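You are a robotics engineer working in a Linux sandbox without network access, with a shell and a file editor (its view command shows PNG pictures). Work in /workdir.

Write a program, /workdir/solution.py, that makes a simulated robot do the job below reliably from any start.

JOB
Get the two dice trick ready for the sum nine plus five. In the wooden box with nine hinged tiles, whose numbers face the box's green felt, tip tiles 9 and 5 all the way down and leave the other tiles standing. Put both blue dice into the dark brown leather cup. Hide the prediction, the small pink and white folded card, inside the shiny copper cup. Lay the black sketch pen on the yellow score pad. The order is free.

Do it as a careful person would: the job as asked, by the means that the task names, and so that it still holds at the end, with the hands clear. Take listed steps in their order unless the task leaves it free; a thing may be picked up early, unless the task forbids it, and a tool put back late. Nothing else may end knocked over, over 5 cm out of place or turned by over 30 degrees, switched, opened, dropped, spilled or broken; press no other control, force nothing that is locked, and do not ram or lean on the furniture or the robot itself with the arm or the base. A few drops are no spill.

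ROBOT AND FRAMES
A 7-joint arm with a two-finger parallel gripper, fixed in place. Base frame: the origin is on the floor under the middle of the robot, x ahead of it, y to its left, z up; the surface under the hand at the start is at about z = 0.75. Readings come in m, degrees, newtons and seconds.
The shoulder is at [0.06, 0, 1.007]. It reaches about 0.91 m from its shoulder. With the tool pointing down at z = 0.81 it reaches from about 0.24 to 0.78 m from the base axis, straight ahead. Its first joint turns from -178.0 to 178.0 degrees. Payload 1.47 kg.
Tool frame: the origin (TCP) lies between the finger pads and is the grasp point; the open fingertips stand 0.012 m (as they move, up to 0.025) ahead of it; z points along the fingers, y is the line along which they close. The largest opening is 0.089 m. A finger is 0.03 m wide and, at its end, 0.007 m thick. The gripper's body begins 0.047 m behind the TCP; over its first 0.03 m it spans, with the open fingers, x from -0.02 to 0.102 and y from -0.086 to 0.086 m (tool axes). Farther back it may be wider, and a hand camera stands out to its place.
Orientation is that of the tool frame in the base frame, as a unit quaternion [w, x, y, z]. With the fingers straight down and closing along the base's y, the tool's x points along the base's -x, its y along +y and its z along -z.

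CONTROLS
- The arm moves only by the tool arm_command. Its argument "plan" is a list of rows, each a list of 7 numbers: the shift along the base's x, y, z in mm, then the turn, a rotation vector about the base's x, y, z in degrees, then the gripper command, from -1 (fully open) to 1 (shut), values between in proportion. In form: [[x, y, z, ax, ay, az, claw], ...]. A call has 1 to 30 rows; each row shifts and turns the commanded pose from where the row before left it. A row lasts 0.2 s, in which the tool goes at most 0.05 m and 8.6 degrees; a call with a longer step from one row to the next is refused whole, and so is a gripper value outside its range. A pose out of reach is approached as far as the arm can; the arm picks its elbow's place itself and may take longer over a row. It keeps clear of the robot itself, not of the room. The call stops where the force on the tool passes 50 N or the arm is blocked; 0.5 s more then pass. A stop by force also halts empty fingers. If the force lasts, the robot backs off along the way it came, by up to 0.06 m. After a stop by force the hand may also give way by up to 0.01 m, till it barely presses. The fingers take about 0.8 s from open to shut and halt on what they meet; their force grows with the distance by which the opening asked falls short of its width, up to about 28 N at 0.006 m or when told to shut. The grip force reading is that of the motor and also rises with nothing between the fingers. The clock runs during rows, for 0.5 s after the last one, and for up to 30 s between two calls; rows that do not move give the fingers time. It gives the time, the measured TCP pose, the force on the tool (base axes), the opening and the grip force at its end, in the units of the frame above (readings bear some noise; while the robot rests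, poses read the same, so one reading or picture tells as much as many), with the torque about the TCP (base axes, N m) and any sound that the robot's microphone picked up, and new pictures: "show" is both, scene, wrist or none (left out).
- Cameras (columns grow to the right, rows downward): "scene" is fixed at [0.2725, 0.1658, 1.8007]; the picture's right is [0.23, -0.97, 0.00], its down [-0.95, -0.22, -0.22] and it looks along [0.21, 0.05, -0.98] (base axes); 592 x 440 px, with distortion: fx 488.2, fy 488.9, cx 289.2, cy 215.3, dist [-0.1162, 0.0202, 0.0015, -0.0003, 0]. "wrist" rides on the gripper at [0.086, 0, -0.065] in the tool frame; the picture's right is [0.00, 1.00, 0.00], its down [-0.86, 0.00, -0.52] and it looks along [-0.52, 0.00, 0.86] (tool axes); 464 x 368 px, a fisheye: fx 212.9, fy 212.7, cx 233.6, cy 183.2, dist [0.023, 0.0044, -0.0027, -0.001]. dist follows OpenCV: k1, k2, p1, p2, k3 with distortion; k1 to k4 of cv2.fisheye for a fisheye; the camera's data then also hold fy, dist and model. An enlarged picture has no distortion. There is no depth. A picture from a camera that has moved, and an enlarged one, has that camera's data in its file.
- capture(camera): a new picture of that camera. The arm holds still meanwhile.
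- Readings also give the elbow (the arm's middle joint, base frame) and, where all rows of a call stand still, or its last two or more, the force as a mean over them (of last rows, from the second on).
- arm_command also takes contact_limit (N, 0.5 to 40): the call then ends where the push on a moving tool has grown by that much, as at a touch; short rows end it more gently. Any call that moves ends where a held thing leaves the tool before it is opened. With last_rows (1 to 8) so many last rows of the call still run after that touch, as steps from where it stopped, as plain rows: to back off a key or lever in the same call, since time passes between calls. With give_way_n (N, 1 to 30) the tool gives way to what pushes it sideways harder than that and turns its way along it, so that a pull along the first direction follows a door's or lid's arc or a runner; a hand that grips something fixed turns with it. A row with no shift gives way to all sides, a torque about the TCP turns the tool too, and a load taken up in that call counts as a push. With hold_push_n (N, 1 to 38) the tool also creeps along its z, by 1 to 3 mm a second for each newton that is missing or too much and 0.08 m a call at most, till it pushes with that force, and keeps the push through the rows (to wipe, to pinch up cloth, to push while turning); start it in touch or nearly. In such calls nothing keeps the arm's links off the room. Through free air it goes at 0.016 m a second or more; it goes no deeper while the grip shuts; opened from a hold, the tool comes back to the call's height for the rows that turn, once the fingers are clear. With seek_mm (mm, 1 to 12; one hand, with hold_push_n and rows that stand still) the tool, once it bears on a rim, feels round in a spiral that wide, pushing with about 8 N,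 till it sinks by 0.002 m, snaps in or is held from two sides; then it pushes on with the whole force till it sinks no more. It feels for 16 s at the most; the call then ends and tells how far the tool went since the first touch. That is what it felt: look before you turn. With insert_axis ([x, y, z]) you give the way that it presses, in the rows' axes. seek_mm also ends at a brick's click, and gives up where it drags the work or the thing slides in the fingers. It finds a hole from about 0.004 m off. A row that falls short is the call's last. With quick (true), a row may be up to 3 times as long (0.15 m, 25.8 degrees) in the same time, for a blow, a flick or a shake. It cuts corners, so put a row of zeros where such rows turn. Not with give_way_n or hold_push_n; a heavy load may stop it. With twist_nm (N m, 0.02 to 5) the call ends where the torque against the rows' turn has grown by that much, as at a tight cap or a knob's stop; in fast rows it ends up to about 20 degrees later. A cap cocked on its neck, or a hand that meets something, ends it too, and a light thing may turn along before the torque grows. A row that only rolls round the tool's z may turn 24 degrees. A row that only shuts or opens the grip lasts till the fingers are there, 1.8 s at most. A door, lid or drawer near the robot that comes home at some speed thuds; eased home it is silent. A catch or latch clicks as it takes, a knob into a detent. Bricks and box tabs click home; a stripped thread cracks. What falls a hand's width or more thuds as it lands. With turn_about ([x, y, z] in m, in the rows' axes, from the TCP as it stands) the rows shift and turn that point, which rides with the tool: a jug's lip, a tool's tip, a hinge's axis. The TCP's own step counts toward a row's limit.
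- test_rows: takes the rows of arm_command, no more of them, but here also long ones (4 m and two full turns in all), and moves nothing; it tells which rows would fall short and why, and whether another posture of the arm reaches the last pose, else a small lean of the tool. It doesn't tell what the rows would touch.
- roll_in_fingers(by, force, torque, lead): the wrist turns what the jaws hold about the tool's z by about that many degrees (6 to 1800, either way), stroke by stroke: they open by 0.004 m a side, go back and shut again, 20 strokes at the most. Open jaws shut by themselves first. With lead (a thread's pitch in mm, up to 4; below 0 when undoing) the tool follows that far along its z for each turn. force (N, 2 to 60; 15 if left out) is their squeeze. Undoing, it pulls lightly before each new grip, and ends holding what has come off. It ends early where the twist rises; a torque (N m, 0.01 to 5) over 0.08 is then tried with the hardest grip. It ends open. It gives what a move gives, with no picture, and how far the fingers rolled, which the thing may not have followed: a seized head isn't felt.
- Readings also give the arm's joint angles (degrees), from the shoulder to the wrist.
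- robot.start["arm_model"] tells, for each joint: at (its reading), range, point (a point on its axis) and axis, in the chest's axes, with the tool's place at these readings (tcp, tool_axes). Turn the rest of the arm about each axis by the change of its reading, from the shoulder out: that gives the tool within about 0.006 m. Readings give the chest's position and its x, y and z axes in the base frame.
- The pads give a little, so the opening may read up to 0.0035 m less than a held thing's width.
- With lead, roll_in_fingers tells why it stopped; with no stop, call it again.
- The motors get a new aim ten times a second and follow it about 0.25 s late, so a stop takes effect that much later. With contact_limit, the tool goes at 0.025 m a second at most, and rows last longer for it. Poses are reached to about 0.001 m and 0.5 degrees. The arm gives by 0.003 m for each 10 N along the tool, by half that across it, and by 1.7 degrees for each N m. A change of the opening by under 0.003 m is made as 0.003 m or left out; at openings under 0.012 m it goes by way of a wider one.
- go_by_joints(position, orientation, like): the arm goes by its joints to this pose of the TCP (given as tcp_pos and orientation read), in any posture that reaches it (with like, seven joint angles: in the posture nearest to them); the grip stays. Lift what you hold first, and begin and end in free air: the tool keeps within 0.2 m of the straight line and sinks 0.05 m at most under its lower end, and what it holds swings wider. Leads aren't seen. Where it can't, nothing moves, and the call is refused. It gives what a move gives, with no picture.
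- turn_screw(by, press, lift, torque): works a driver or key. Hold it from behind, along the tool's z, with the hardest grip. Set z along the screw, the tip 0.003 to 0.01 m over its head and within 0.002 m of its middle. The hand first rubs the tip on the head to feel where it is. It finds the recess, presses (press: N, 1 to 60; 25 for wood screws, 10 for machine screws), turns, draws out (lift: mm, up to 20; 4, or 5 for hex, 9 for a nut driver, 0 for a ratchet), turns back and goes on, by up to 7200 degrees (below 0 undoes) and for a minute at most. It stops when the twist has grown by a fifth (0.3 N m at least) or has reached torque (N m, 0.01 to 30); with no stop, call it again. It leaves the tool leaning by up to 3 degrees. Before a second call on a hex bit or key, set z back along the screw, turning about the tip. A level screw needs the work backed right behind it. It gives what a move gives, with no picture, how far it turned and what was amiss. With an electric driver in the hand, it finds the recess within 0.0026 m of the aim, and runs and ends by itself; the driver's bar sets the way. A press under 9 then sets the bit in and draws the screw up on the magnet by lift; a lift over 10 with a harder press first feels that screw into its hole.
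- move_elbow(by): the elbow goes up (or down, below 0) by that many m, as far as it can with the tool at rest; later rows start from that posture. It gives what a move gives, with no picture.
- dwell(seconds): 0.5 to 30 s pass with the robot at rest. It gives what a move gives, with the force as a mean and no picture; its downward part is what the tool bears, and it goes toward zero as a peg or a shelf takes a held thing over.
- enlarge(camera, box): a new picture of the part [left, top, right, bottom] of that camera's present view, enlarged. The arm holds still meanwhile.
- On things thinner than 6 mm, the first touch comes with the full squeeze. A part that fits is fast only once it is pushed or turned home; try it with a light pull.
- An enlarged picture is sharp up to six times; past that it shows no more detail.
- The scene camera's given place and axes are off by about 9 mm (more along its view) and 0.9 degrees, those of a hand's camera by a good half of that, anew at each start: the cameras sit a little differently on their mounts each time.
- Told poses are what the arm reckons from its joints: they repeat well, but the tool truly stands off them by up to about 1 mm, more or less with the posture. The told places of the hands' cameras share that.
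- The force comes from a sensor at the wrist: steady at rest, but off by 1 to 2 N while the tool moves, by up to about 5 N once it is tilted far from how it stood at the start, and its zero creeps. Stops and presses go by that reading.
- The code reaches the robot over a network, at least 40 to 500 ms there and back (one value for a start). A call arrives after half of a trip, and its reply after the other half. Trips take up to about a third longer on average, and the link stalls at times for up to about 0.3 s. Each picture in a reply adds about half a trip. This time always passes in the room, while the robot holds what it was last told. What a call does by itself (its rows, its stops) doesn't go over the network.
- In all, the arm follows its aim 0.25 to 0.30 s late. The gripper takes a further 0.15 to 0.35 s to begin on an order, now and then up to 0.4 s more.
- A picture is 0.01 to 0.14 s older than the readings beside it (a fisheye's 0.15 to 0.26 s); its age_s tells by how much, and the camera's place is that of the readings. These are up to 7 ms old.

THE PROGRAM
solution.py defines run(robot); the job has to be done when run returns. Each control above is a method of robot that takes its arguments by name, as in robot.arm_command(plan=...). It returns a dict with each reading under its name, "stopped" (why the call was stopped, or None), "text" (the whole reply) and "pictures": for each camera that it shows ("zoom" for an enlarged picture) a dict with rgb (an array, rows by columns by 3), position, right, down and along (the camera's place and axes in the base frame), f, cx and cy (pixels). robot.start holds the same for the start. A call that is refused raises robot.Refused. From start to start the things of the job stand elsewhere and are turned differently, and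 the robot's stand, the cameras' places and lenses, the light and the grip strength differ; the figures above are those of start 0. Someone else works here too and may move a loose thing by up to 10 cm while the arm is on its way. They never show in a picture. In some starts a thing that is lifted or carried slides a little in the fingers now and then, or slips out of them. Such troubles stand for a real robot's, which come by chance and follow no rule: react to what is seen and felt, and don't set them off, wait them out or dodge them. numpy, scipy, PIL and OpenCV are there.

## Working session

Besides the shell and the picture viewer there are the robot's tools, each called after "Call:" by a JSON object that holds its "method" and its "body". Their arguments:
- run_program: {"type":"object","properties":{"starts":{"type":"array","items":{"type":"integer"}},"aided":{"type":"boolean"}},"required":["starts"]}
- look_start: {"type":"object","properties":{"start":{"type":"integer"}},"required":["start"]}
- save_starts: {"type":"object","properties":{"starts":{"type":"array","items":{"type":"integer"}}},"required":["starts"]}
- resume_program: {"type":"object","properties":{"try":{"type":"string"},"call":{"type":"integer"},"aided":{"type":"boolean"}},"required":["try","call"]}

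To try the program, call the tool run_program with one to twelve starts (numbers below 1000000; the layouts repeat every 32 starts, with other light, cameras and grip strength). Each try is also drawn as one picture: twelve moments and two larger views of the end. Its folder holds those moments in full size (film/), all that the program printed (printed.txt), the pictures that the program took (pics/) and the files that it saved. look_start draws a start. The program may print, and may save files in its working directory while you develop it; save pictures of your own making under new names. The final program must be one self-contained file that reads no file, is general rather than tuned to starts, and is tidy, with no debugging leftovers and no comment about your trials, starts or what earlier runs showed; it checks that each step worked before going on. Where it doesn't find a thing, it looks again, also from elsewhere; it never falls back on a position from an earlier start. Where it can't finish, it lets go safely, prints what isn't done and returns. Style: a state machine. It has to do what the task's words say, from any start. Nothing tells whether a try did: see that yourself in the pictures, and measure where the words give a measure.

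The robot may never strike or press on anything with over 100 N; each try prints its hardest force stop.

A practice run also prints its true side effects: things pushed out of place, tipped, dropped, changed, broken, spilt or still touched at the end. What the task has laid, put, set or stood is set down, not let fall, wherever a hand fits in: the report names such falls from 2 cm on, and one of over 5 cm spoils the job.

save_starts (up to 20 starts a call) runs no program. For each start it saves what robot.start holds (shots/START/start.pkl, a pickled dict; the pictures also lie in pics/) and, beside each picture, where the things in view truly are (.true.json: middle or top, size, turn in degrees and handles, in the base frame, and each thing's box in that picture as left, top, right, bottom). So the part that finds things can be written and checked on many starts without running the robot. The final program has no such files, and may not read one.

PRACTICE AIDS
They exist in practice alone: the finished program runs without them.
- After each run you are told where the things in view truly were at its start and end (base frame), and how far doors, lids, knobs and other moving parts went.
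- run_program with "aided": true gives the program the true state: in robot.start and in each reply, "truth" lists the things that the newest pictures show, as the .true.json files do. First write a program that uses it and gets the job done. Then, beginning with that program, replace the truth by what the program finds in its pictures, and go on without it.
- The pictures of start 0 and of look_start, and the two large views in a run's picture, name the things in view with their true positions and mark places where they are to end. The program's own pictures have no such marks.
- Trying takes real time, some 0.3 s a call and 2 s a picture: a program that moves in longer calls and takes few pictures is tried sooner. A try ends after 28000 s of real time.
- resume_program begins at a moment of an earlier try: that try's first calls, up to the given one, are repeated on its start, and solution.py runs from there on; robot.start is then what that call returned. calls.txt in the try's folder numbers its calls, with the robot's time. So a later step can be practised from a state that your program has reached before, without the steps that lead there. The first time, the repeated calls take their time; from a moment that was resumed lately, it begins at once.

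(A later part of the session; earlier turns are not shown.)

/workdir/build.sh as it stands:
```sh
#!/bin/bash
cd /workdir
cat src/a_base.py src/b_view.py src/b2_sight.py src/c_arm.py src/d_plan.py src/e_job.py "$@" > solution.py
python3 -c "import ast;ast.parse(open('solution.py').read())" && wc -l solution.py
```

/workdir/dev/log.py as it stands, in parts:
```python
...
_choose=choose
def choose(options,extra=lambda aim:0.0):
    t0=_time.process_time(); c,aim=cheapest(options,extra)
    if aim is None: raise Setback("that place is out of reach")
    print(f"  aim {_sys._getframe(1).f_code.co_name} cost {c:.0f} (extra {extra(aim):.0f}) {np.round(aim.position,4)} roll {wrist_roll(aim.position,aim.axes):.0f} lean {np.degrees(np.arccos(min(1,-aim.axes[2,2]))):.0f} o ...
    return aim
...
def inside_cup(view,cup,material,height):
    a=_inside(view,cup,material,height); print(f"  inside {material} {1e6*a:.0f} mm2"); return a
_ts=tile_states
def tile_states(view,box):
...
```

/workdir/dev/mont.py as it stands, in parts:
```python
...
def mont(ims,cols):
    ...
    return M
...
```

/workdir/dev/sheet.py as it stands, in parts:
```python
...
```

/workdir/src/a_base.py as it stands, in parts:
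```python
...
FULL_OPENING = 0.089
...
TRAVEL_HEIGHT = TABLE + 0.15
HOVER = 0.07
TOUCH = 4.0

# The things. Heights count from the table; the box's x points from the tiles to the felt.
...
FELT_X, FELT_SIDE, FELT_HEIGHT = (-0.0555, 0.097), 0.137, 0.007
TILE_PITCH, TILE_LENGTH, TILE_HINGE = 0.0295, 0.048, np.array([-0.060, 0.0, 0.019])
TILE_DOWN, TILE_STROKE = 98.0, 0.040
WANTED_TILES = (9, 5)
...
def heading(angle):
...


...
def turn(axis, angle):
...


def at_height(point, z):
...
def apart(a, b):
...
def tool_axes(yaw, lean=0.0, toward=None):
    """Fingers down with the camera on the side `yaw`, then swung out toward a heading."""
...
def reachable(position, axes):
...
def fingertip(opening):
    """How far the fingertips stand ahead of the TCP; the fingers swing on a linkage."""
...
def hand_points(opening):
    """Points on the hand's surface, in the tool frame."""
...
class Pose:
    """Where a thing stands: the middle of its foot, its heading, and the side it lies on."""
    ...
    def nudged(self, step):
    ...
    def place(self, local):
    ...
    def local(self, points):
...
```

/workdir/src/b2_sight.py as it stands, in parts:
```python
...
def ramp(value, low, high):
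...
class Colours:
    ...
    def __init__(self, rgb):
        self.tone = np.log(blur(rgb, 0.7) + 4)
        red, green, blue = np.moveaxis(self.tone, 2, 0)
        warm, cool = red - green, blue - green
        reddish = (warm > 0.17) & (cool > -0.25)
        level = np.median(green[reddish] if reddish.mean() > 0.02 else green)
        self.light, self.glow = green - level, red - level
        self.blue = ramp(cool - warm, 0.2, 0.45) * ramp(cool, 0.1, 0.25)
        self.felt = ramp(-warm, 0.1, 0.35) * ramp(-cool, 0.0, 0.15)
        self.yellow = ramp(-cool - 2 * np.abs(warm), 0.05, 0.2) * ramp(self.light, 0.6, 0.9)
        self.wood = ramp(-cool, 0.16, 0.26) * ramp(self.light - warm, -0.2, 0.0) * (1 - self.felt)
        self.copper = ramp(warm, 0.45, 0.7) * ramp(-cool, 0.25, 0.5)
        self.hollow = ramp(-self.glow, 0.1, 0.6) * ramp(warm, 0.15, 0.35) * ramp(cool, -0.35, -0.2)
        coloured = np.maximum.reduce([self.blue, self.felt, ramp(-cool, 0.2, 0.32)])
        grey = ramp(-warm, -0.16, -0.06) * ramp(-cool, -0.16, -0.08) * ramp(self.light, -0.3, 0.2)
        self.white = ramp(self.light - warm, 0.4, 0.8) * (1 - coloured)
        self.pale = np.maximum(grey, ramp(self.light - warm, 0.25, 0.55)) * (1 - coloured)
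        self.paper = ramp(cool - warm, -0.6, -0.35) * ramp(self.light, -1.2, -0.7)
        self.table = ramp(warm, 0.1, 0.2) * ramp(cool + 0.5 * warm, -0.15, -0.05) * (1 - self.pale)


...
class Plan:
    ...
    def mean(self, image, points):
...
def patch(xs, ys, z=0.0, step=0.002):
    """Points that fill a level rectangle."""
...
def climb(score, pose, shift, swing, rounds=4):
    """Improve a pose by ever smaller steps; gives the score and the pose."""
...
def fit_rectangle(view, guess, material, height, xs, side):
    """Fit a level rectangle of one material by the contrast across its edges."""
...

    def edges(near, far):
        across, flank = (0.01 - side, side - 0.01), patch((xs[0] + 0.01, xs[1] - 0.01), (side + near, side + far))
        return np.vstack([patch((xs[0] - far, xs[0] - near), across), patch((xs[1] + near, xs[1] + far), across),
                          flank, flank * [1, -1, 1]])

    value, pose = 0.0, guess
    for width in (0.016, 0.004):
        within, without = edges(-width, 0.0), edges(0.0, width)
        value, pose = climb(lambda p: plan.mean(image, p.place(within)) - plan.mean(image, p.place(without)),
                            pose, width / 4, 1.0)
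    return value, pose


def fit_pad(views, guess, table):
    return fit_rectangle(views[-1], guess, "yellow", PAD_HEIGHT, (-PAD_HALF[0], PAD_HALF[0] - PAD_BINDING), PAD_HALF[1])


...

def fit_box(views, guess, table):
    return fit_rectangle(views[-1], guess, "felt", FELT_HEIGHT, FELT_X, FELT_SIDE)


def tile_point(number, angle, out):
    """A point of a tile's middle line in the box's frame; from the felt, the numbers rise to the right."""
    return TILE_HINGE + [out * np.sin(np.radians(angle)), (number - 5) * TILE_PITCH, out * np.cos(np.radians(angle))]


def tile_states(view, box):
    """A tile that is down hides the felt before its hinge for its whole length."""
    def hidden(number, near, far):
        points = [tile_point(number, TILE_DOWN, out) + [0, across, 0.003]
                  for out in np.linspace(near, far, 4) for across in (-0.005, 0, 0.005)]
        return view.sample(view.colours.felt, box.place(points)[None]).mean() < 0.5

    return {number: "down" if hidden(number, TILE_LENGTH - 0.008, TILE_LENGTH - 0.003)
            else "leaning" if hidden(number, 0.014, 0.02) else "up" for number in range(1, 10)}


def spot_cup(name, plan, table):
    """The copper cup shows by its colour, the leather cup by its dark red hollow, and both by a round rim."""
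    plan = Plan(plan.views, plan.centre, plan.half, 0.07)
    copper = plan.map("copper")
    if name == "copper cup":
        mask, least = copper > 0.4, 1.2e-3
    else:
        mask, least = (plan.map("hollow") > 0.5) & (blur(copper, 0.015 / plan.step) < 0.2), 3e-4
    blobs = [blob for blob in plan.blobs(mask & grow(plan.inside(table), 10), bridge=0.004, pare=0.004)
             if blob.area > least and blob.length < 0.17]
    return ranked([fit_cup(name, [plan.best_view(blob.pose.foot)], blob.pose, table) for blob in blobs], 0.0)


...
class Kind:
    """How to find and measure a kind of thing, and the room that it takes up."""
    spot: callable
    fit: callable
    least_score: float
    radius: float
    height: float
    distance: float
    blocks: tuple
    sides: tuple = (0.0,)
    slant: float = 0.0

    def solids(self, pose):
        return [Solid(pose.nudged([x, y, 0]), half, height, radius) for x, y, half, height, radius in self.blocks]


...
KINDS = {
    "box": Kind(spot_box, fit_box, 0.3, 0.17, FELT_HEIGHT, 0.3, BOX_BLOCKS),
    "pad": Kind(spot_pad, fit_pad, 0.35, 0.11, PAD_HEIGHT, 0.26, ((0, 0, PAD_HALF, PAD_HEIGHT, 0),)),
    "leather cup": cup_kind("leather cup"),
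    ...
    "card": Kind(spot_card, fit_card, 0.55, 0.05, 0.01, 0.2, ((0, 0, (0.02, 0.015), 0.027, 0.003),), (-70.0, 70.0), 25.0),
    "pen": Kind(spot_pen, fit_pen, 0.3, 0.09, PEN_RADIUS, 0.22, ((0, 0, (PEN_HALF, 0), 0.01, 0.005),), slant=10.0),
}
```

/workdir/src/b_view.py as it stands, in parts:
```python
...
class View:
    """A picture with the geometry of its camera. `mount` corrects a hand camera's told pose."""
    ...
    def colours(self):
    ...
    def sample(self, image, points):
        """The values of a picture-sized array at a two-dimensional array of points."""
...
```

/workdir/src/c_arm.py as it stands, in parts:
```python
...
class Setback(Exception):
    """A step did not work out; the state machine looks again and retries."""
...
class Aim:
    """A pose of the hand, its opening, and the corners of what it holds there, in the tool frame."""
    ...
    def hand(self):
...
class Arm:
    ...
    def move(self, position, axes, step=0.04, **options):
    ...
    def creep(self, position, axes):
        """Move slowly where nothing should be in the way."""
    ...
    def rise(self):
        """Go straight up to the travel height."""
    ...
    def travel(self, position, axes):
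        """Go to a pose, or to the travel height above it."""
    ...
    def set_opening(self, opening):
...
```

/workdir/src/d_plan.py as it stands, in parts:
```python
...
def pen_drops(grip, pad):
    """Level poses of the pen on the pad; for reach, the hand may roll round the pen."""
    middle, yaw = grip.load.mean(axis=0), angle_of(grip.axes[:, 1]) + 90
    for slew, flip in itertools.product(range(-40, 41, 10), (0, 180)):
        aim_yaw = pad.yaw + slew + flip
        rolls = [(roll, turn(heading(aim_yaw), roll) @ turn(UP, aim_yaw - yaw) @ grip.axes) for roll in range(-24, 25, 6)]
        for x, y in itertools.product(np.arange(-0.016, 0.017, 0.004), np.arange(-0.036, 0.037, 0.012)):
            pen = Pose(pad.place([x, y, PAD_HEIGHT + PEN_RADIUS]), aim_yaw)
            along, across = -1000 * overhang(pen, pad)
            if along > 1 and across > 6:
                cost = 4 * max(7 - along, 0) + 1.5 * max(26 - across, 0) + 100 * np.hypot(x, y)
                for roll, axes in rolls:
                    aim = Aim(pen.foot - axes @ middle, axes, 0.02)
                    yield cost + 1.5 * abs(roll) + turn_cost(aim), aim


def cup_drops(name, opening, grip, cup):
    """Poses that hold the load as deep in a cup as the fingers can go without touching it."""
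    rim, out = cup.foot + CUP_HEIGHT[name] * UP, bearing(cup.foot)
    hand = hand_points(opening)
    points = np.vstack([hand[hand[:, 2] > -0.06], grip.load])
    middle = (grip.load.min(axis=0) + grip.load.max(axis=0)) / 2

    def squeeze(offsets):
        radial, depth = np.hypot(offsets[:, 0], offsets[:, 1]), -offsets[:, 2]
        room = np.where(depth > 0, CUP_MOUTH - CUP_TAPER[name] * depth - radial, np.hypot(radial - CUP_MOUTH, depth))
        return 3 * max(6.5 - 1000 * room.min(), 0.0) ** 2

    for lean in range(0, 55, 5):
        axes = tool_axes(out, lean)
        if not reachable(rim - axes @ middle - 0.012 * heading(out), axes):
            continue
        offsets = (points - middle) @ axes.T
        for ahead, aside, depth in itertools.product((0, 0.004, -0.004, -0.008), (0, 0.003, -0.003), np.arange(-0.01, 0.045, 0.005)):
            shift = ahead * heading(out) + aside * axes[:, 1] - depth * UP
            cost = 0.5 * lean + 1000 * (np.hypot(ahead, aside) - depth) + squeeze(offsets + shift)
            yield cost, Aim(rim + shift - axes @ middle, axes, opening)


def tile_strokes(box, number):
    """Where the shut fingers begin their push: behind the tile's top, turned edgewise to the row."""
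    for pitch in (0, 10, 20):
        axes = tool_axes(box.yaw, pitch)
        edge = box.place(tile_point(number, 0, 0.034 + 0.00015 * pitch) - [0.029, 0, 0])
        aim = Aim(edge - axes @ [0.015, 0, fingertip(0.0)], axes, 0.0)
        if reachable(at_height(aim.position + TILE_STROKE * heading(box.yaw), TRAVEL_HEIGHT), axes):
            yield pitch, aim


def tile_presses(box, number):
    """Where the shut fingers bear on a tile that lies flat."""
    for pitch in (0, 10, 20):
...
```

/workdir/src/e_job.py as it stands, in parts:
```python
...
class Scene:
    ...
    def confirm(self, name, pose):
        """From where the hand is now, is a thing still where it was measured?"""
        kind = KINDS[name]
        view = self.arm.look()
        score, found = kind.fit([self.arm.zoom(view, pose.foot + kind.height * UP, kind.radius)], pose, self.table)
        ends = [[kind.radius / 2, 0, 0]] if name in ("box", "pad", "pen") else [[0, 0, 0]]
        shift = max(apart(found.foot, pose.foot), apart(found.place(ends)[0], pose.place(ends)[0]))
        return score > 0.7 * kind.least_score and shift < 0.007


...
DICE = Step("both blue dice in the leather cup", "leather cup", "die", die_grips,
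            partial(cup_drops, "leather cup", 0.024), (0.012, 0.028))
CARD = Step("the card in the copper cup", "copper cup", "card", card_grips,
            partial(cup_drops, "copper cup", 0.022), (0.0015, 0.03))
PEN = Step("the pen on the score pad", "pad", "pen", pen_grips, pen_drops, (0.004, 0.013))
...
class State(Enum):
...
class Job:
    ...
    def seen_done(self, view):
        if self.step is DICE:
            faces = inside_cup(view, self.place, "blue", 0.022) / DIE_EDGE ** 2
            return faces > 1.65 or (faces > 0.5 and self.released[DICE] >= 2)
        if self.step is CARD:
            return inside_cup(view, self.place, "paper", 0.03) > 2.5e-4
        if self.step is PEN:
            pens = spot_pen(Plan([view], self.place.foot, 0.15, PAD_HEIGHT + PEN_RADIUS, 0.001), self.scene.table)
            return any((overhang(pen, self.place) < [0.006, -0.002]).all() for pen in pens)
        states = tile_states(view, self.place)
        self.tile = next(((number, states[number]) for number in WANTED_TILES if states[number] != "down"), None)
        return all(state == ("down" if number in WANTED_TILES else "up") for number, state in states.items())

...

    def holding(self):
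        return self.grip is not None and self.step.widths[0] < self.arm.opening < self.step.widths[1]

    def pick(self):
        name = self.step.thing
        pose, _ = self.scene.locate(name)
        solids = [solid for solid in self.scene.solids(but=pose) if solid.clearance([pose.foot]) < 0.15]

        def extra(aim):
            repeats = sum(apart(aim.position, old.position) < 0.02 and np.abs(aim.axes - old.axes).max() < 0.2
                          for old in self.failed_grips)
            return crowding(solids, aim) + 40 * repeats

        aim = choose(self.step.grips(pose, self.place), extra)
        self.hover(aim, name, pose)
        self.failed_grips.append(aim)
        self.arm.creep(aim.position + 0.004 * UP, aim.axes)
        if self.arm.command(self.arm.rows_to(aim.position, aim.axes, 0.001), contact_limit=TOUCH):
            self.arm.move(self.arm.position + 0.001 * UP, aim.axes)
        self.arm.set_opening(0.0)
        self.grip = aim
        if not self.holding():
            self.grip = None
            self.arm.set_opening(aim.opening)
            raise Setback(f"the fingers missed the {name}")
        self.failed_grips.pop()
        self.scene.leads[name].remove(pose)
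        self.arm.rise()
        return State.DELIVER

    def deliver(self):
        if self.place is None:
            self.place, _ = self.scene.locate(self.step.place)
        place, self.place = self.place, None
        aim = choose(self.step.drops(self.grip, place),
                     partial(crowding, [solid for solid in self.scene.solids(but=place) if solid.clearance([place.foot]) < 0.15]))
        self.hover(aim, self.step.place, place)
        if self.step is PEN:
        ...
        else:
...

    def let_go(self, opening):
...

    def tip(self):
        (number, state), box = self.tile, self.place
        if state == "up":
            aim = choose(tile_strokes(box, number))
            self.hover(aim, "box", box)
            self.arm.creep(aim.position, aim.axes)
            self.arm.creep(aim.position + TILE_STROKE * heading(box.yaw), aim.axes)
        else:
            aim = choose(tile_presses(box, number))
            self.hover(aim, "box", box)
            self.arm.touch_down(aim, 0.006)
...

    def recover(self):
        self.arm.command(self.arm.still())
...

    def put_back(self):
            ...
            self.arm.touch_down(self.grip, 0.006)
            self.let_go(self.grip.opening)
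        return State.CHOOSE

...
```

```bash
cd /workdir && python3 - <<'E'
import re
def sub(f,a,b):
    s=open(f).read(); assert a in s,(f,a); open(f,'w').write(s.replace(a,b))
def between(f,a,b,new):
    s=open(f).read(); i=s.index(a); j=s.index(b,i); open(f,'w').write(s[:i]+new+s[j:])
f='src/b2_sight.py'
between(f,'    def edges(near, far):','def fit_pad','''    def edges(near, far):
        across, flank = (0.01 - side, side - 0.01), patch((xs[0] + 0.01, xs[1] - 0.01), (side + near, side + far))
        return np.vstack([patch((xs[0] - far, xs[0] - near), across), patch((xs[1] + near, xs[1] + far), across),
                          flank, flank * [1, -1, 1]])

    def contrast(width):
        within, without = edges(-width, 0.0), edges(0.0, width)
        return lambda pose: plan.mean(image, pose.place(within)) - plan.mean(image, pose.place(without))

    value, pose = climb(contrast(0.016), guess, 0.004, 1.0)
    return value, climb(contrast(0.005), pose, 0.001, 1.0)[1]


''')
between(f,'def fit_box','def spot_cup','''def tile_point(number, angle, out):
    """A point of a tile's middle line in the box's frame; from the felt, the numbers rise to the right."""
    return TILE_HINGE + [out * np.sin(np.radians(angle)), (number - 5) * TILE_PITCH, out * np.cos(np.radians(angle))]


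def fit_box(views, guess, table):
    """The felt gives the box's pose, and the dark gaps between the tiles its exact place along their row."""
    view = views[-1]
    value, box = fit_rectangle(view, guess, "felt", FELT_HEIGHT, FELT_X, FELT_SIDE)
    gaps = np.array([[tile_point(number + 0.5, TILE_UP, out) for out in (0.012, 0.02, 0.028, 0.036)] for number in range(1, 9)])
    shifted = [box.nudged([0, shift, 0]) for shift in np.arange(-0.008, 0.0081, 0.0005)]
    return value, min(shifted, key=lambda pose: view.sample(view.colours.light, pose.place(gaps)).max(axis=1).mean())


def tiles_down(view, box):
    """A tile that is all the way down hides the felt before its hinge for its whole length."""
    def felt_at_end(number):
        end = tile_point(number, TILE_DOWN, TILE_LENGTH) + patch((-0.01, -0.005), (-0.005, 0.005), 0.003)
        return view.sample(view.colours.felt, box.place(end)[None]).mean()

    return {number for number in range(1, 10) if felt_at_end(number) < 0.5}


''')
sub(f,'''        self.paper = ramp(cool - warm, -0.6, -0.35) * ramp(self.light, -1.2, -0.7)
''','''        self.unred = ramp(cool - warm, -0.5, 0.0)
''')
sub(f,'Kind(spot_box, fit_box, 0.3,','Kind(spot_box, fit_box, 0.45,')
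sub(f,'Kind(spot_pad, fit_pad, 0.35,','Kind(spot_pad, fit_pad, 0.5,')
sub('src/a_base.py','TILE_DOWN, TILE_STROKE = 98.0, 0.040','TILE_UP, TILE_DOWN, TILE_STROKE = -20.0, 98.0, 0.042')
sub('src/a_base.py','0.0295, 0.048,','0.0295, 0.046,')
f='src/d_plan.py'
between(f,'def tile_strokes','def choose','''def tile_strokes(box, number):
    """Where a push begins: one finger edgewise behind the tile's top, the other rolled up clear of the row."""
    forward = heading(box.yaw)
    for pitch, side in itertools.product((0, 10, 20), (1, -1)):
        axes = turn(forward, 16 * side) @ tool_axes(box.yaw, pitch)
        edge = box.place(tile_point(number, 0, 0.033 + 0.0002 * pitch) - [0.03, 0, 0])
        aim = Aim(edge - axes @ [0.015, side * (FULL_OPENING / 2 + 0.006), fingertip(FULL_OPENING)], axes)
        if reachable(at_height(aim.position + TILE_STROKE * forward, TRAVEL_HEIGHT), axes):
            yield pitch + 10 * apart(aim.position, box.foot), aim


''')
sub(f,'def cup_drops(name, opening, grip, cup):','def cup_drops(name, grip, cup):')
sub(f,'    hand = hand_points(opening)\n','    opening = round(grip.opening + RELEASE, 3)\n    hand = hand_points(opening)\n')
sub(f,'aim = Aim(pen.foot - axes @ middle, axes, 0.02)','aim = Aim(pen.foot - axes @ middle, axes, 0.018)')
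sub('src/a_base.py','HOVER = 0.07\nTOUCH = 4.0\n','HOVER, RELEASE = 0.07, 0.009\nTOUCH = 4.0\n')
f='src/e_job.py'
sub(f,'partial(cup_drops, "leather cup", 0.024)','partial(cup_drops, "leather cup")')
sub(f,'partial(cup_drops, "copper cup", 0.022)','partial(cup_drops, "copper cup")')
sub(f,'inside_cup(view, self.place, "blue", 0.022)','inside_cup(view, self.place, "unred", 0.022)')
sub(f,'inside_cup(view, self.place, "paper", 0.03)','inside_cup(view, self.place, "unred", 0.03)')
between(f,'        states = tile_states','    def holding','''        down = tiles_down(view, self.place)
        self.tile = next((number for number in WANTED_TILES if number not in down), None)
        return down == set(WANTED_TILES)

    def hover(self, aim, vantage, name, pose):
        """Go to just above an aim, by way of a place from which to see that the thing there has not been moved."""
        self.arm.travel(vantage, aim.axes)
        if self.grip is None:
            self.arm.set_opening(aim.opening)
        if self.arm.position[2] > vantage[2] + 0.005:
            self.arm.creep(vantage, aim.axes)
        if not self.scene.confirm(name, pose):
            raise Setback(f"the {name} is not where it was")
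        if apart(vantage, aim.position) > 0.002:
            self.arm.move(aim.hover, aim.axes, 0.02)

''')
sub(f,'self.hover(aim, name, pose)','self.hover(aim, aim.hover, name, pose)')
sub(f,'self.hover(aim, self.step.place, place)','self.hover(aim, aim.position + aim.axes[:, 2] * HOVER / aim.axes[2, 2], self.step.place, place)')
sub(f,'        self.grip = aim\n','        self.grip = replace(aim, opening=self.arm.opening)\n')
sub(f,'self.let_go(self.grip.opening)','self.let_go(self.grip.opening + 2 * RELEASE)')
between(f,'    def tip(self):','    def recover','''    def tip(self):
        box = self.place
        aim = choose(tile_strokes(box, self.tile))
        self.hover(aim, aim.hover, "box", box)
        self.arm.creep(aim.position, aim.axes)
        self.arm.creep(aim.position + TILE_STROKE * heading(box.yaw), aim.axes)
        self.arm.rise()
        return State.INSPECT

''')
f='dev/log.py'
between(f,'_ts=tile_states','_so=','''_ts=tiles_down
def tiles_down(view,box):
    s=_ts(view,box); print('  tiles',s); return s
''')
E
cat > dev/off.py <<'E'
import pickle,glob,sys,time,os
import numpy as np
for f in ('a_base','b_view','b2_sight','c_arm','d_plan','e_job'):
    exec(compile(open(f'/workdir/src/{f}.py').read(),f,'exec'),globals())
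sys.path.insert(0,'/workdir/dev')
from mont import mont
RUNS=sorted(glob.glob('/workdir/runs/007_*')+glob.glob('/workdir/runs/008_*'))
def load(run,calib=True):
    L=pickle.load(open(run+'/log.pkl','rb'))
    m=np.load(run+'/mount.npy') if calib and os.path.exists(run+'/mount.npy') else None
    V=[]
    for e in L:
        v=View(e['picture'],e['tool'],(m if m is not None else e['mount']) if e['tcp'] is not None else np.zeros(6),e['tcp'],e['opening']); v.tag=e['tag']; v.truth=e['truth']; v.by=e['by']; v.fit=e.get('fit'); V.append(v)
    return V
def truths(V):
    T={}; dice=[]
    for v in V:
        for t in v.truth or []:
            if t['name'] in('blue die',):
                if all(apart(t['centre'],d['centre'])>0.01 for d in dice): dice.append(t)
            else: T[t['name']]=t
    T['dice']=dice; return T
def save(ims,cols,w=None,out='/workdir/tmp/a.png'):
    o=[]
    for im in ims:
        im=np.asarray(im)
        if im.dtype==bool: im=im*255
        im=np.clip(im,0,255).astype(np.uint8)
        if im.ndim==2: im=np.dstack([im]*3)
        if w: im=cv2.resize(im,None,fx=w/im.shape[1],fy=w/im.shape[1],interpolation=cv2.INTER_AREA)
        o.append(im[:,:,::-1])
    cv2.imwrite(out,mont(o,cols))
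E
cd dev; python3 t_det.py | grep -o "die 0.[0-9]* ([^)]*) leather\|box .* pad.*" | paste - - ; python3 - <<'E'
from off import *
V=load('/workdir/runs/009_start70'); tb=Pose(np.array([0.5867,0.3751,.75]),45)
for i in (109,110,111,112,113):
    s,p=fit_box([V[i]],tb.nudged([.003,.003,1]),None); print(i,round(s,2),np.round(1000*tb.local(p.foot),1),round(p.yaw,1),tiles_down(V[i],p))
for i in (8,16,24,45): print(inside_cup(V[i],Pose(np.array([.1083,.4439,.75])),'unred',.022)*1e6)
for n in (9,5):
    a=choose(tile_strokes(tb,n)); h=tb.local(a.hand()); low=h[h[:,2]<0.066]; print(np.round(1000*(low.min(0)-tile_point(n,0,0))),np.round(1000*(low.max(0)-tile_point(n,0,0))))
E
cd ..; ./build.sh dev/log.py
```

```text
109 0.81 [-1.2  2.3  0. ] 45.1 set()
110 0.43 [0.5 1.1 0. ] 45.2 set()
111 0.74 [-1.5  3.4  0. ] 45.4 {9}
112 0.47 [0.4 1.8 0. ] 44.8 {9}
113 0.68 [-2.1  1.7  0. ] 45.5 {9, 5, 6}
0.0
286.49999999999994
601.4999999999999
611.9999999999999
[-60.  -6.  33.] [-30.  11.  47.]
[-60.  -6.  33.] [-30.  11.  47.]
1386 solution.pyTraceback (most recent call last):
  File "/workdir/dev/t_det.py", line 20, in <module>
    s,p=fit_box(W('box'),box[0],tab); o.append('box %.2f '%s+err(p,tb,45)+''.join(x[0] for x in tile_states(W('box')[0],p).values()))
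                                                                                                ^^^^^^^^^^^
NameError: name 'tile_states' is not defined. Did you mean: 'tile_strokes'?
```

```bash
cd /workdir && sed -i 's|FULL_OPENING / 2 + 0.006|FULL_OPENING / 2 + 0.008|' src/d_plan.py && cd dev && sed -i "s/''.join(x\[0\] for x in tile_states(W('box')\[0\],p).values())/str(tiles_down(W('box')[0],p))/" t_det.py && python3 t_det.py | grep -o "box .* pad.*"; python3 - <<'E'
from off import *
tb=Pose(np.array([0.5867,0.3751,.75]),45)
for n in (9,5):
    a=choose(tile_strokes(tb,n)); h=tb.local(a.hand()); low=h[h[:,2]<0.066]; print(np.round(1000*(low.min(0)-tile_point(n,0,0))),np.round(1000*(low.max(0)-tile_point(n,0,0))))
E
cd ..; ./build.sh dev/log.py
```

```text
box 0.77 (0.6,-1.3,0.2d)set() pad 0.89(0.2,-2.4,0.4d)
box 0.81 (-2.3,-1.2,0.0d)set() pad 0.89(-0.8,-2.0,-0.1d)
box 0.80 (-1.7,-1.0,-0.1d)set() pad 0.81(-0.8,-1.7,-0.5d)
box 0.74 (-1.8,2.2,0.5d)set() pad 0.89(-1.9,-0.1,-0.1d)
box 0.79 (-1.3,0.7,-0.1d)set() pad 0.89(-0.1,0.5,0.3d)
box 0.70 (0.1,0.6,0.2d)set() pad 0.89(1.4,-1.1,0.0d)
box 0.73 (-0.6,0.6,0.6d)set() pad 0.89(0.5,-2.5,-0.1d)
box 0.85 (-3.2,0.6,-0.1d)set() pad 0.90(-2.6,-1.6,0.3d)
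[-60.  -8.  33.] [-30.   9.  47.]
[-60.  -8.  33.] [-30.   9.  47.]
1386 solution.py
```

Call:
{"method": "run_program", "body": {"starts": [66], "aided": true}}

```text
start 66: the program ran to its end; ended at 284 s after 175 calls; force stops 0; side effects: none; picture: runs/012_start66/film.png
truly, at the start (base frame, m): number nine tile middle [0.42, 0.517, 0.789], turned to -0.0 degrees (shut 0.0, open 118.0); number five tile middle [0.504, 0.434, 0.789], turned to -0.0 degrees (shut 0.0, open 118.0); blue die middle [0.217, 0.552, 0.759], turned 149.0 degrees; dice cup middle [0.133, 0.499, 0.794], turned 7.0 degrees; blue die middle [0.409, 0.166, 0.759], turned -92.0 degrees; folded card middle [0.3, 0.274, 0.75], turned -95.0 degrees; conjuring cup middle [0.444, 0.782, 0.79], turned 86.0 degrees; black sketch pen middle [0.234, 0.395, 0.755], turned -40.0 degrees; score pad middle [0.567, 0.119, 0.754], turned 167.0 degrees; folded card leaf middle [0.293, 0.275, 0.764], turned to 0.3 degrees (shut -50.0, open 120.0); pen cap middle [0.19, 0.432, 0.755], turned -40.0 degrees; number eight tile middle [0.441, 0.496, 0.789], turned to -0.0 degrees (shut 0.0, open 118.0); number seven tile middle [0.462, 0.475, 0.789], turned to -0.0 degrees (shut 0.0, open 118.0); number six tile middle [0.483, 0.454, 0.789], turned to -0.0 degrees (shut 0.0, open 118.0)
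truly, at the end (base frame, m): number nine tile middle [0.44, 0.537, 0.766], turned to 118.0 degrees (shut 0.0, open 118.0); number five tile middle [0.524, 0.453, 0.766], turned to 118.0 degrees (shut 0.0, open 118.0); dice cup middle [0.133, 0.499, 0.794], turned 7.0 degrees; folded card middle [0.447, 0.783, 0.791], turned -120.0 degrees; conjuring cup middle [0.444, 0.782, 0.79], turned 86.0 degrees; black sketch pen middle [0.569, 0.122, 0.763], turned 57.0 degrees; score pad middle [0.567, 0.119, 0.754], turned 167.0 degrees; number eight tile middle [0.441, 0.496, 0.789], turned to -0.0 degrees (shut 0.0, open 118.0); number seven tile middle [0.462, 0.475, 0.789], turned to -0.0 degrees (shut 0.0, open 118.0); number six tile middle [0.483, 0.454, 0.789], turned to -0.0 degrees (shut 0.0, open 118.0); number four tile middle [0.525, 0.413, 0.789], turned to -0.0 degrees (shut 0.0, open 118.0); number three tile middle [0.546, 0.392, 0.789], turned to -0.0 degrees (shut 0.0, open 118.0); number tile box middle [0.551, 0.481, 0.768], turned 135.0 degrees; number two tile middle [0.566, 0.371, 0.789], turned to -0.0 degrees (shut 0.0, open 118.0); number one tile middle [0.587, 0.35, 0.789], turned to -0.0 degrees (shut 0.0, open 118.0); folded card leaf middle [0.438, 0.783, 0.802], turned to -6.8 degrees (shut -50.0, open 120.0)
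truly, parts that move: number nine tile turns from 0 (shut) to 118 (open) degrees: -0 at the start, -0 to 118 on the way, 118 at the end; number five tile turns from 0 (shut) to 118 (open) degrees: -0 at the start, -0 to 118 on the way, 118 at the end; folded card leaf turns from -50 (shut) to 120 (open) degrees: 0.3 at the start, -14.2 to 5 on the way, -6.8 at the end; number eight tile turns from 0 (shut) to 118 (open) degrees: -0 at the start, -0 to -0 on the way, -0 at the end; number seven tile turns from 0 (shut) to 118 (open) degrees: -0 at the start, -0 to -0 on the way, -0 at the end; number six tile turns from 0 (shut) to 118 (open) degrees: -0 at the start, -0 to -0 on the way, -0 at the end; number four tile turns from 0 (shut) to 118 (open) degrees: -0 at the start, -0 to -0 on the way, -0 at the end; number three tile turns from 0 (shut) to 118 (open) degrees: -0 at the start, -0 to -0 on the way, -0 at the end
rm card 0.94 (0.2959,0.2712,0.750,-96d) d1.0
  shut 0.0122 [-0.6, -2.5, 9.8]
  aim deliver cost 36 (extra 0) [0.4278 0.7693 0.8571] roll 1 lean 45 open 0.021 cpu 0.0
  #34 t139 confirm copper cup 0.62 (0.4421,0.7797,0.750,0d) d0.5
  #36 t152 examine copper cup 0.86 (0.4418,0.7800,0.750,0d) d1.8
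  inside unred 1179 mm2
  #38 t158 examine pad 0.89 (0.5652,0.1183,0.750,-103d) d0.6
  #40 t161 examine pen 0.82 (0.2303,0.3975,0.750,140d) d0.7
  aim pick cost 7 (extra 0) [0.2303 0.3975 0.776 ] roll 106 lean 0 open 0.026 cpu 0.2
  #42 t172 confirm pen 0.84 (0.2254,0.3978,0.750,140d) d5.0
  shut 0.008 [0.2, -0.1, 0.3]
  aim deliver cost 2 (extra 0) [0.5652 0.1183 0.784 ] roll -44 lean 0 open 0.018 cpu 0.0
  [stop] 183.1 stopped in row 5: the held thing left the tool; the commanded pose is now the measured one [0.3423, 0.3056, 0.9] [0.1, -0.3, 0.1] 0.0
  [sound] 183.1 ['heard: thud']
deliver: stopped in row 5: the held thing left the tool; the commanded pose is now the measured one
  #44 t188 examine pad 0.89 (0.5653,0.1179,0.750,-103d) d0.5
  #46 t191 examine pen 0.00 (0.3420,0.3058,0.750,0d) d0.0
  #48 t193 examine pen 0.72 (0.3018,0.3386,0.750,162d) d1.3
  aim pick cost 6 (extra 0) [0.3018 0.3386 0.776 ] roll 72 lean 0 open 0.026 cpu 0.2
  #50 t203 confirm pen 0.70 (0.2973,0.3368,0.750,161d) d4.8
  shut 0.008 [0.4, 0.1, 0.8]
  aim deliver cost 2 (extra 0) [0.5653 0.1179 0.784 ] roll -44 lean 0 open 0.018 cpu 0.0
  #51 t218 confirm pad 0.72 (0.5660,0.1187,0.750,-103d) d1.0
  [stop] 224.7 stopped in row 8: the force on the tool changed by as much as was asked; the commanded pose now lies on the ro [0.5664, 0.1184, 0.7845] [0.9, 0.0, 1.0] 0.008
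  #53 t232 examine pad 0.86 (0.5653,0.1184,0.750,-103d) d0.3
  #54 t237 examine box 0.84 (0.5490,0.4808,0.750,45d) d0.5
  tiles set()
  aim tip cost 1 (extra 0) [0.4247 0.4567 0.828 ] roll 6 lean 16 open 0.089 cpu 0.0
  #55 t240 confirm box 0.53 (0.5505,0.4809,0.750,45d) d1.5
  #56 t251 examine box 0.77 (0.5486,0.4809,0.750,45d) d0.4
  tiles {9}
  aim tip cost 1 (extra 0) [0.5079 0.3733 0.828 ] roll -5 lean 16 open 0.089 cpu 0.0
  #57 t254 confirm box 0.37 (0.5495,0.4816,0.750,45d) d1.1
  #58 t265 examine box 0.73 (0.5482,0.4804,0.750,45d) d0.4
  tiles {9, 5}
  #60 t269 examine leather cup 0.84 (0.1325,0.4969,0.750,0d) d0.0
  inside unred 652 mm2
  #62 t274 examine copper cup 0.86 (0.4418,0.7803,0.750,0d) d2.1
  inside unred 1173 mm2
  #64 t280 examine pad 0.86 (0.5652,0.1182,0.750,-103d) d0.7
The trick is ready.
end t 284.3
```

```bash
cd /workdir && head -32 runs/012_start66/printed.txt | cut -c1-150; python3 dev/sheet.py runs/012_start66 "[28,30,32,34,36,42,45,48,53,55,57,58]" 6 290
```

```text
  mount [-3.5 -1.4  1.   0.6 -5.2  9.3] {'box': 1, 'pad': 1, 'leather cup': 1, 'copper cup': 1, 'die': 2, 'card': 4, 'pen': 1}
  #8 t32 examine leather cup 0.83 (0.1324,0.4967,0.750,0d) d0.5
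  inside unred 0 mm2
  #10 t36 examine die 0.91 (0.4065,0.1643,0.750,89d) d0.7
  aim pick cost 1 (extra 0) [0.4065 0.1643 0.778 ] roll 26 lean 0 open 0.038 cpu 0.1
  #12 t43 confirm die 0.93 (0.4060,0.1643,0.750,90d) d0.5
  shut 0.0179 [0.0, 0.1, 0.4]
  aim deliver cost -15 (extra 0) [0.1324 0.4967 0.827 ] roll 0 lean 0 open 0.027 cpu 0.1
  #14 t56 confirm leather cup 0.55 (0.1319,0.4952,0.750,0d) d1.6
  #16 t67 examine leather cup 0.84 (0.1325,0.4969,0.750,0d) d0.5
  inside unred 306 mm2
  #18 t70 examine die 0.95 (0.2153,0.5504,0.750,59d) d0.6
  aim pick cost 1 (extra 0) [0.2153 0.5504 0.778 ] roll 15 lean 0 open 0.038 cpu 0.1
  #20 t77 confirm die 0.93 (0.2152,0.5502,0.750,59d) d0.3
  shut 0.0179 [0.1, 0.3, 0.3]
  aim deliver cost -15 (extra 0) [0.1325 0.4969 0.827 ] roll 0 lean 0 open 0.027 cpu 0.1
  #22 t88 confirm leather cup 0.57 (0.1325,0.4954,0.750,0d) d1.5
  #24 t100 examine leather cup 0.84 (0.1325,0.4969,0.750,0d) d0.0
  inside unred 683 mm2
  #26 t104 examine copper cup 0.92 (0.4421,0.7802,0.750,0d) d2.7
  inside unred 0 mm2
  #30 t115 examine card 0.91 (0.2949,0.2713,0.750,-94d) d2.1
  aim pick cost 4 (extra 0) [0.2915 0.2693 0.7866] roll -71 lean 0 open 0.046 cpu 0.0
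  #32 t126 confirm card 0.94 (0.2959,0.2712,0.750,-96d) d1.0
  shut 0.0122 [-0.6, -2.5, 9.8]
  aim deliver cost 36 (extra 0) [0.4278 0.7693 0.8571] roll 1 lean 45 open 0.021 cpu 0.0
  #34 t139 confirm copper cup 0.62 (0.4421,0.7797,0.750,0d) d0.5
  #36 t152 examine copper cup 0.86 (0.4418,0.7800,0.750,0d) d1.8
  inside unred 1179 mm2
  #38 t158 examine pad 0.89 (0.5652,0.1183,0.750,-103d) d0.6
  #40 t161 examine pen 0.82 (0.2303,0.3975,0.750,140d) d0.7
  aim pick cost 7 (extra 0) [0.2303 0.3975 0.776 ] roll 106 lean 0 open 0.026 cpu 0.2
65
```

View /workdir/tmp/a.png

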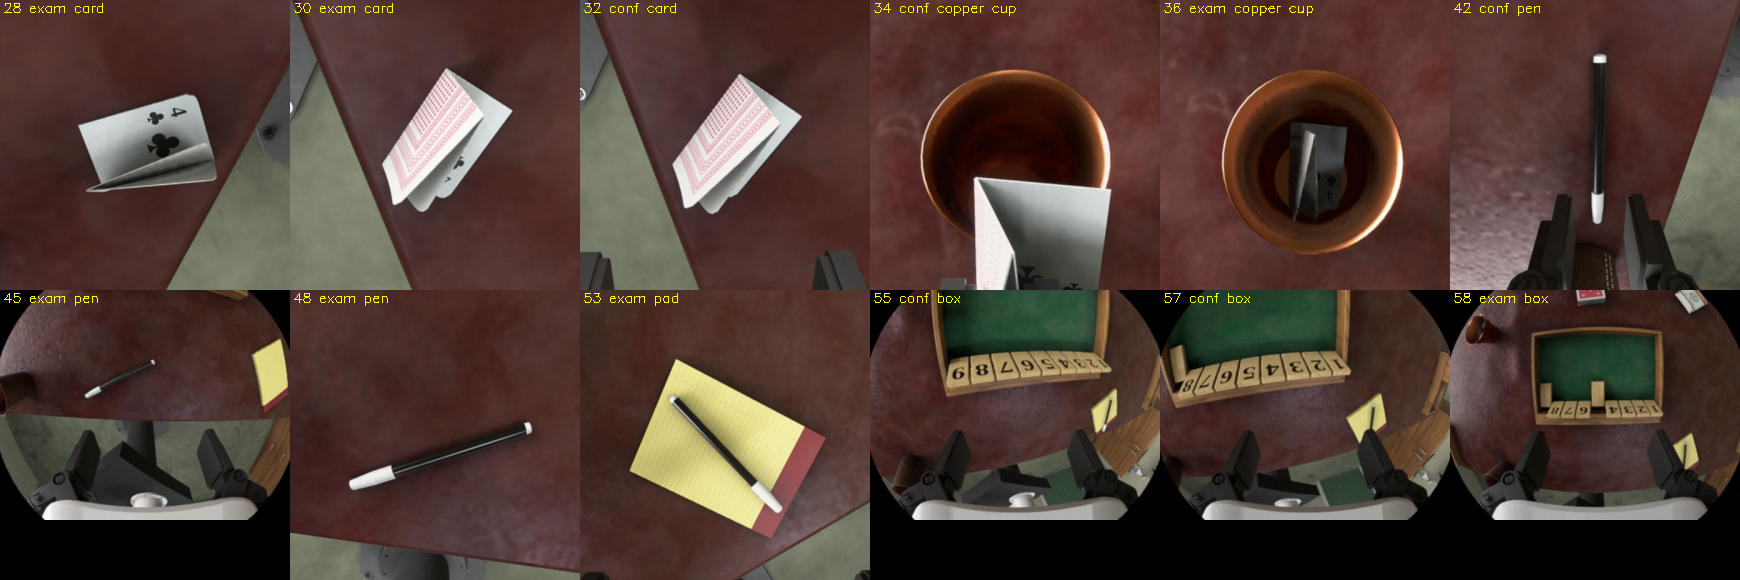

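```bash
cd /workdir && cat > dev/ed.py <<'E'
def sub(f,a,b):
    f='/workdir/'+f; s=open(f).read(); assert a in s,(f,a); open(f,'w').write(s.replace(a,b))
def between(f,a,b,new):
    f='/workdir/'+f; s=open(f).read(); i=s.index(a); j=s.index(b,i); open(f,'w').write(s[:i]+new+s[j:])
E
cd dev && python3 - <<'E'
from ed import *
f='src/b2_sight.py'
sub(f,'''    return value, climb(contrast(0.005), pose, 0.001, 1.0)[1]''','''    in_view = plan.mean(plan.seen.astype(np.float32), pose.place(edges(-0.016, 0.016)))
    return value / max(in_view, 0.4), climb(contrast(0.005), pose, 0.001, 1.0)[1]''')
sub(f,'''    slant: float = 0.0

''','''    slant: float = 0.0
    tolerance: float = 0.007

''')
sub(f,'0.01, 0.005),), slant=10.0),','0.01, 0.005),), slant=10.0, tolerance=0.011),')
sub('src/e_job.py','and shift < 0.007','and shift < kind.tolerance')
sub('dev/log.py','LOG=[];','''_out=open('dev.txt','w')
import builtins as _b
def print(*a):
    _b.print(*a,file=_out,flush=True)
    if not str(a[0]).startswith('  '): _b.print(*[str(x)[:100] for x in a])
LOG=[];''')
E
cd ..; ./build.sh dev/log.py
```

```text
1393 solution.py
```

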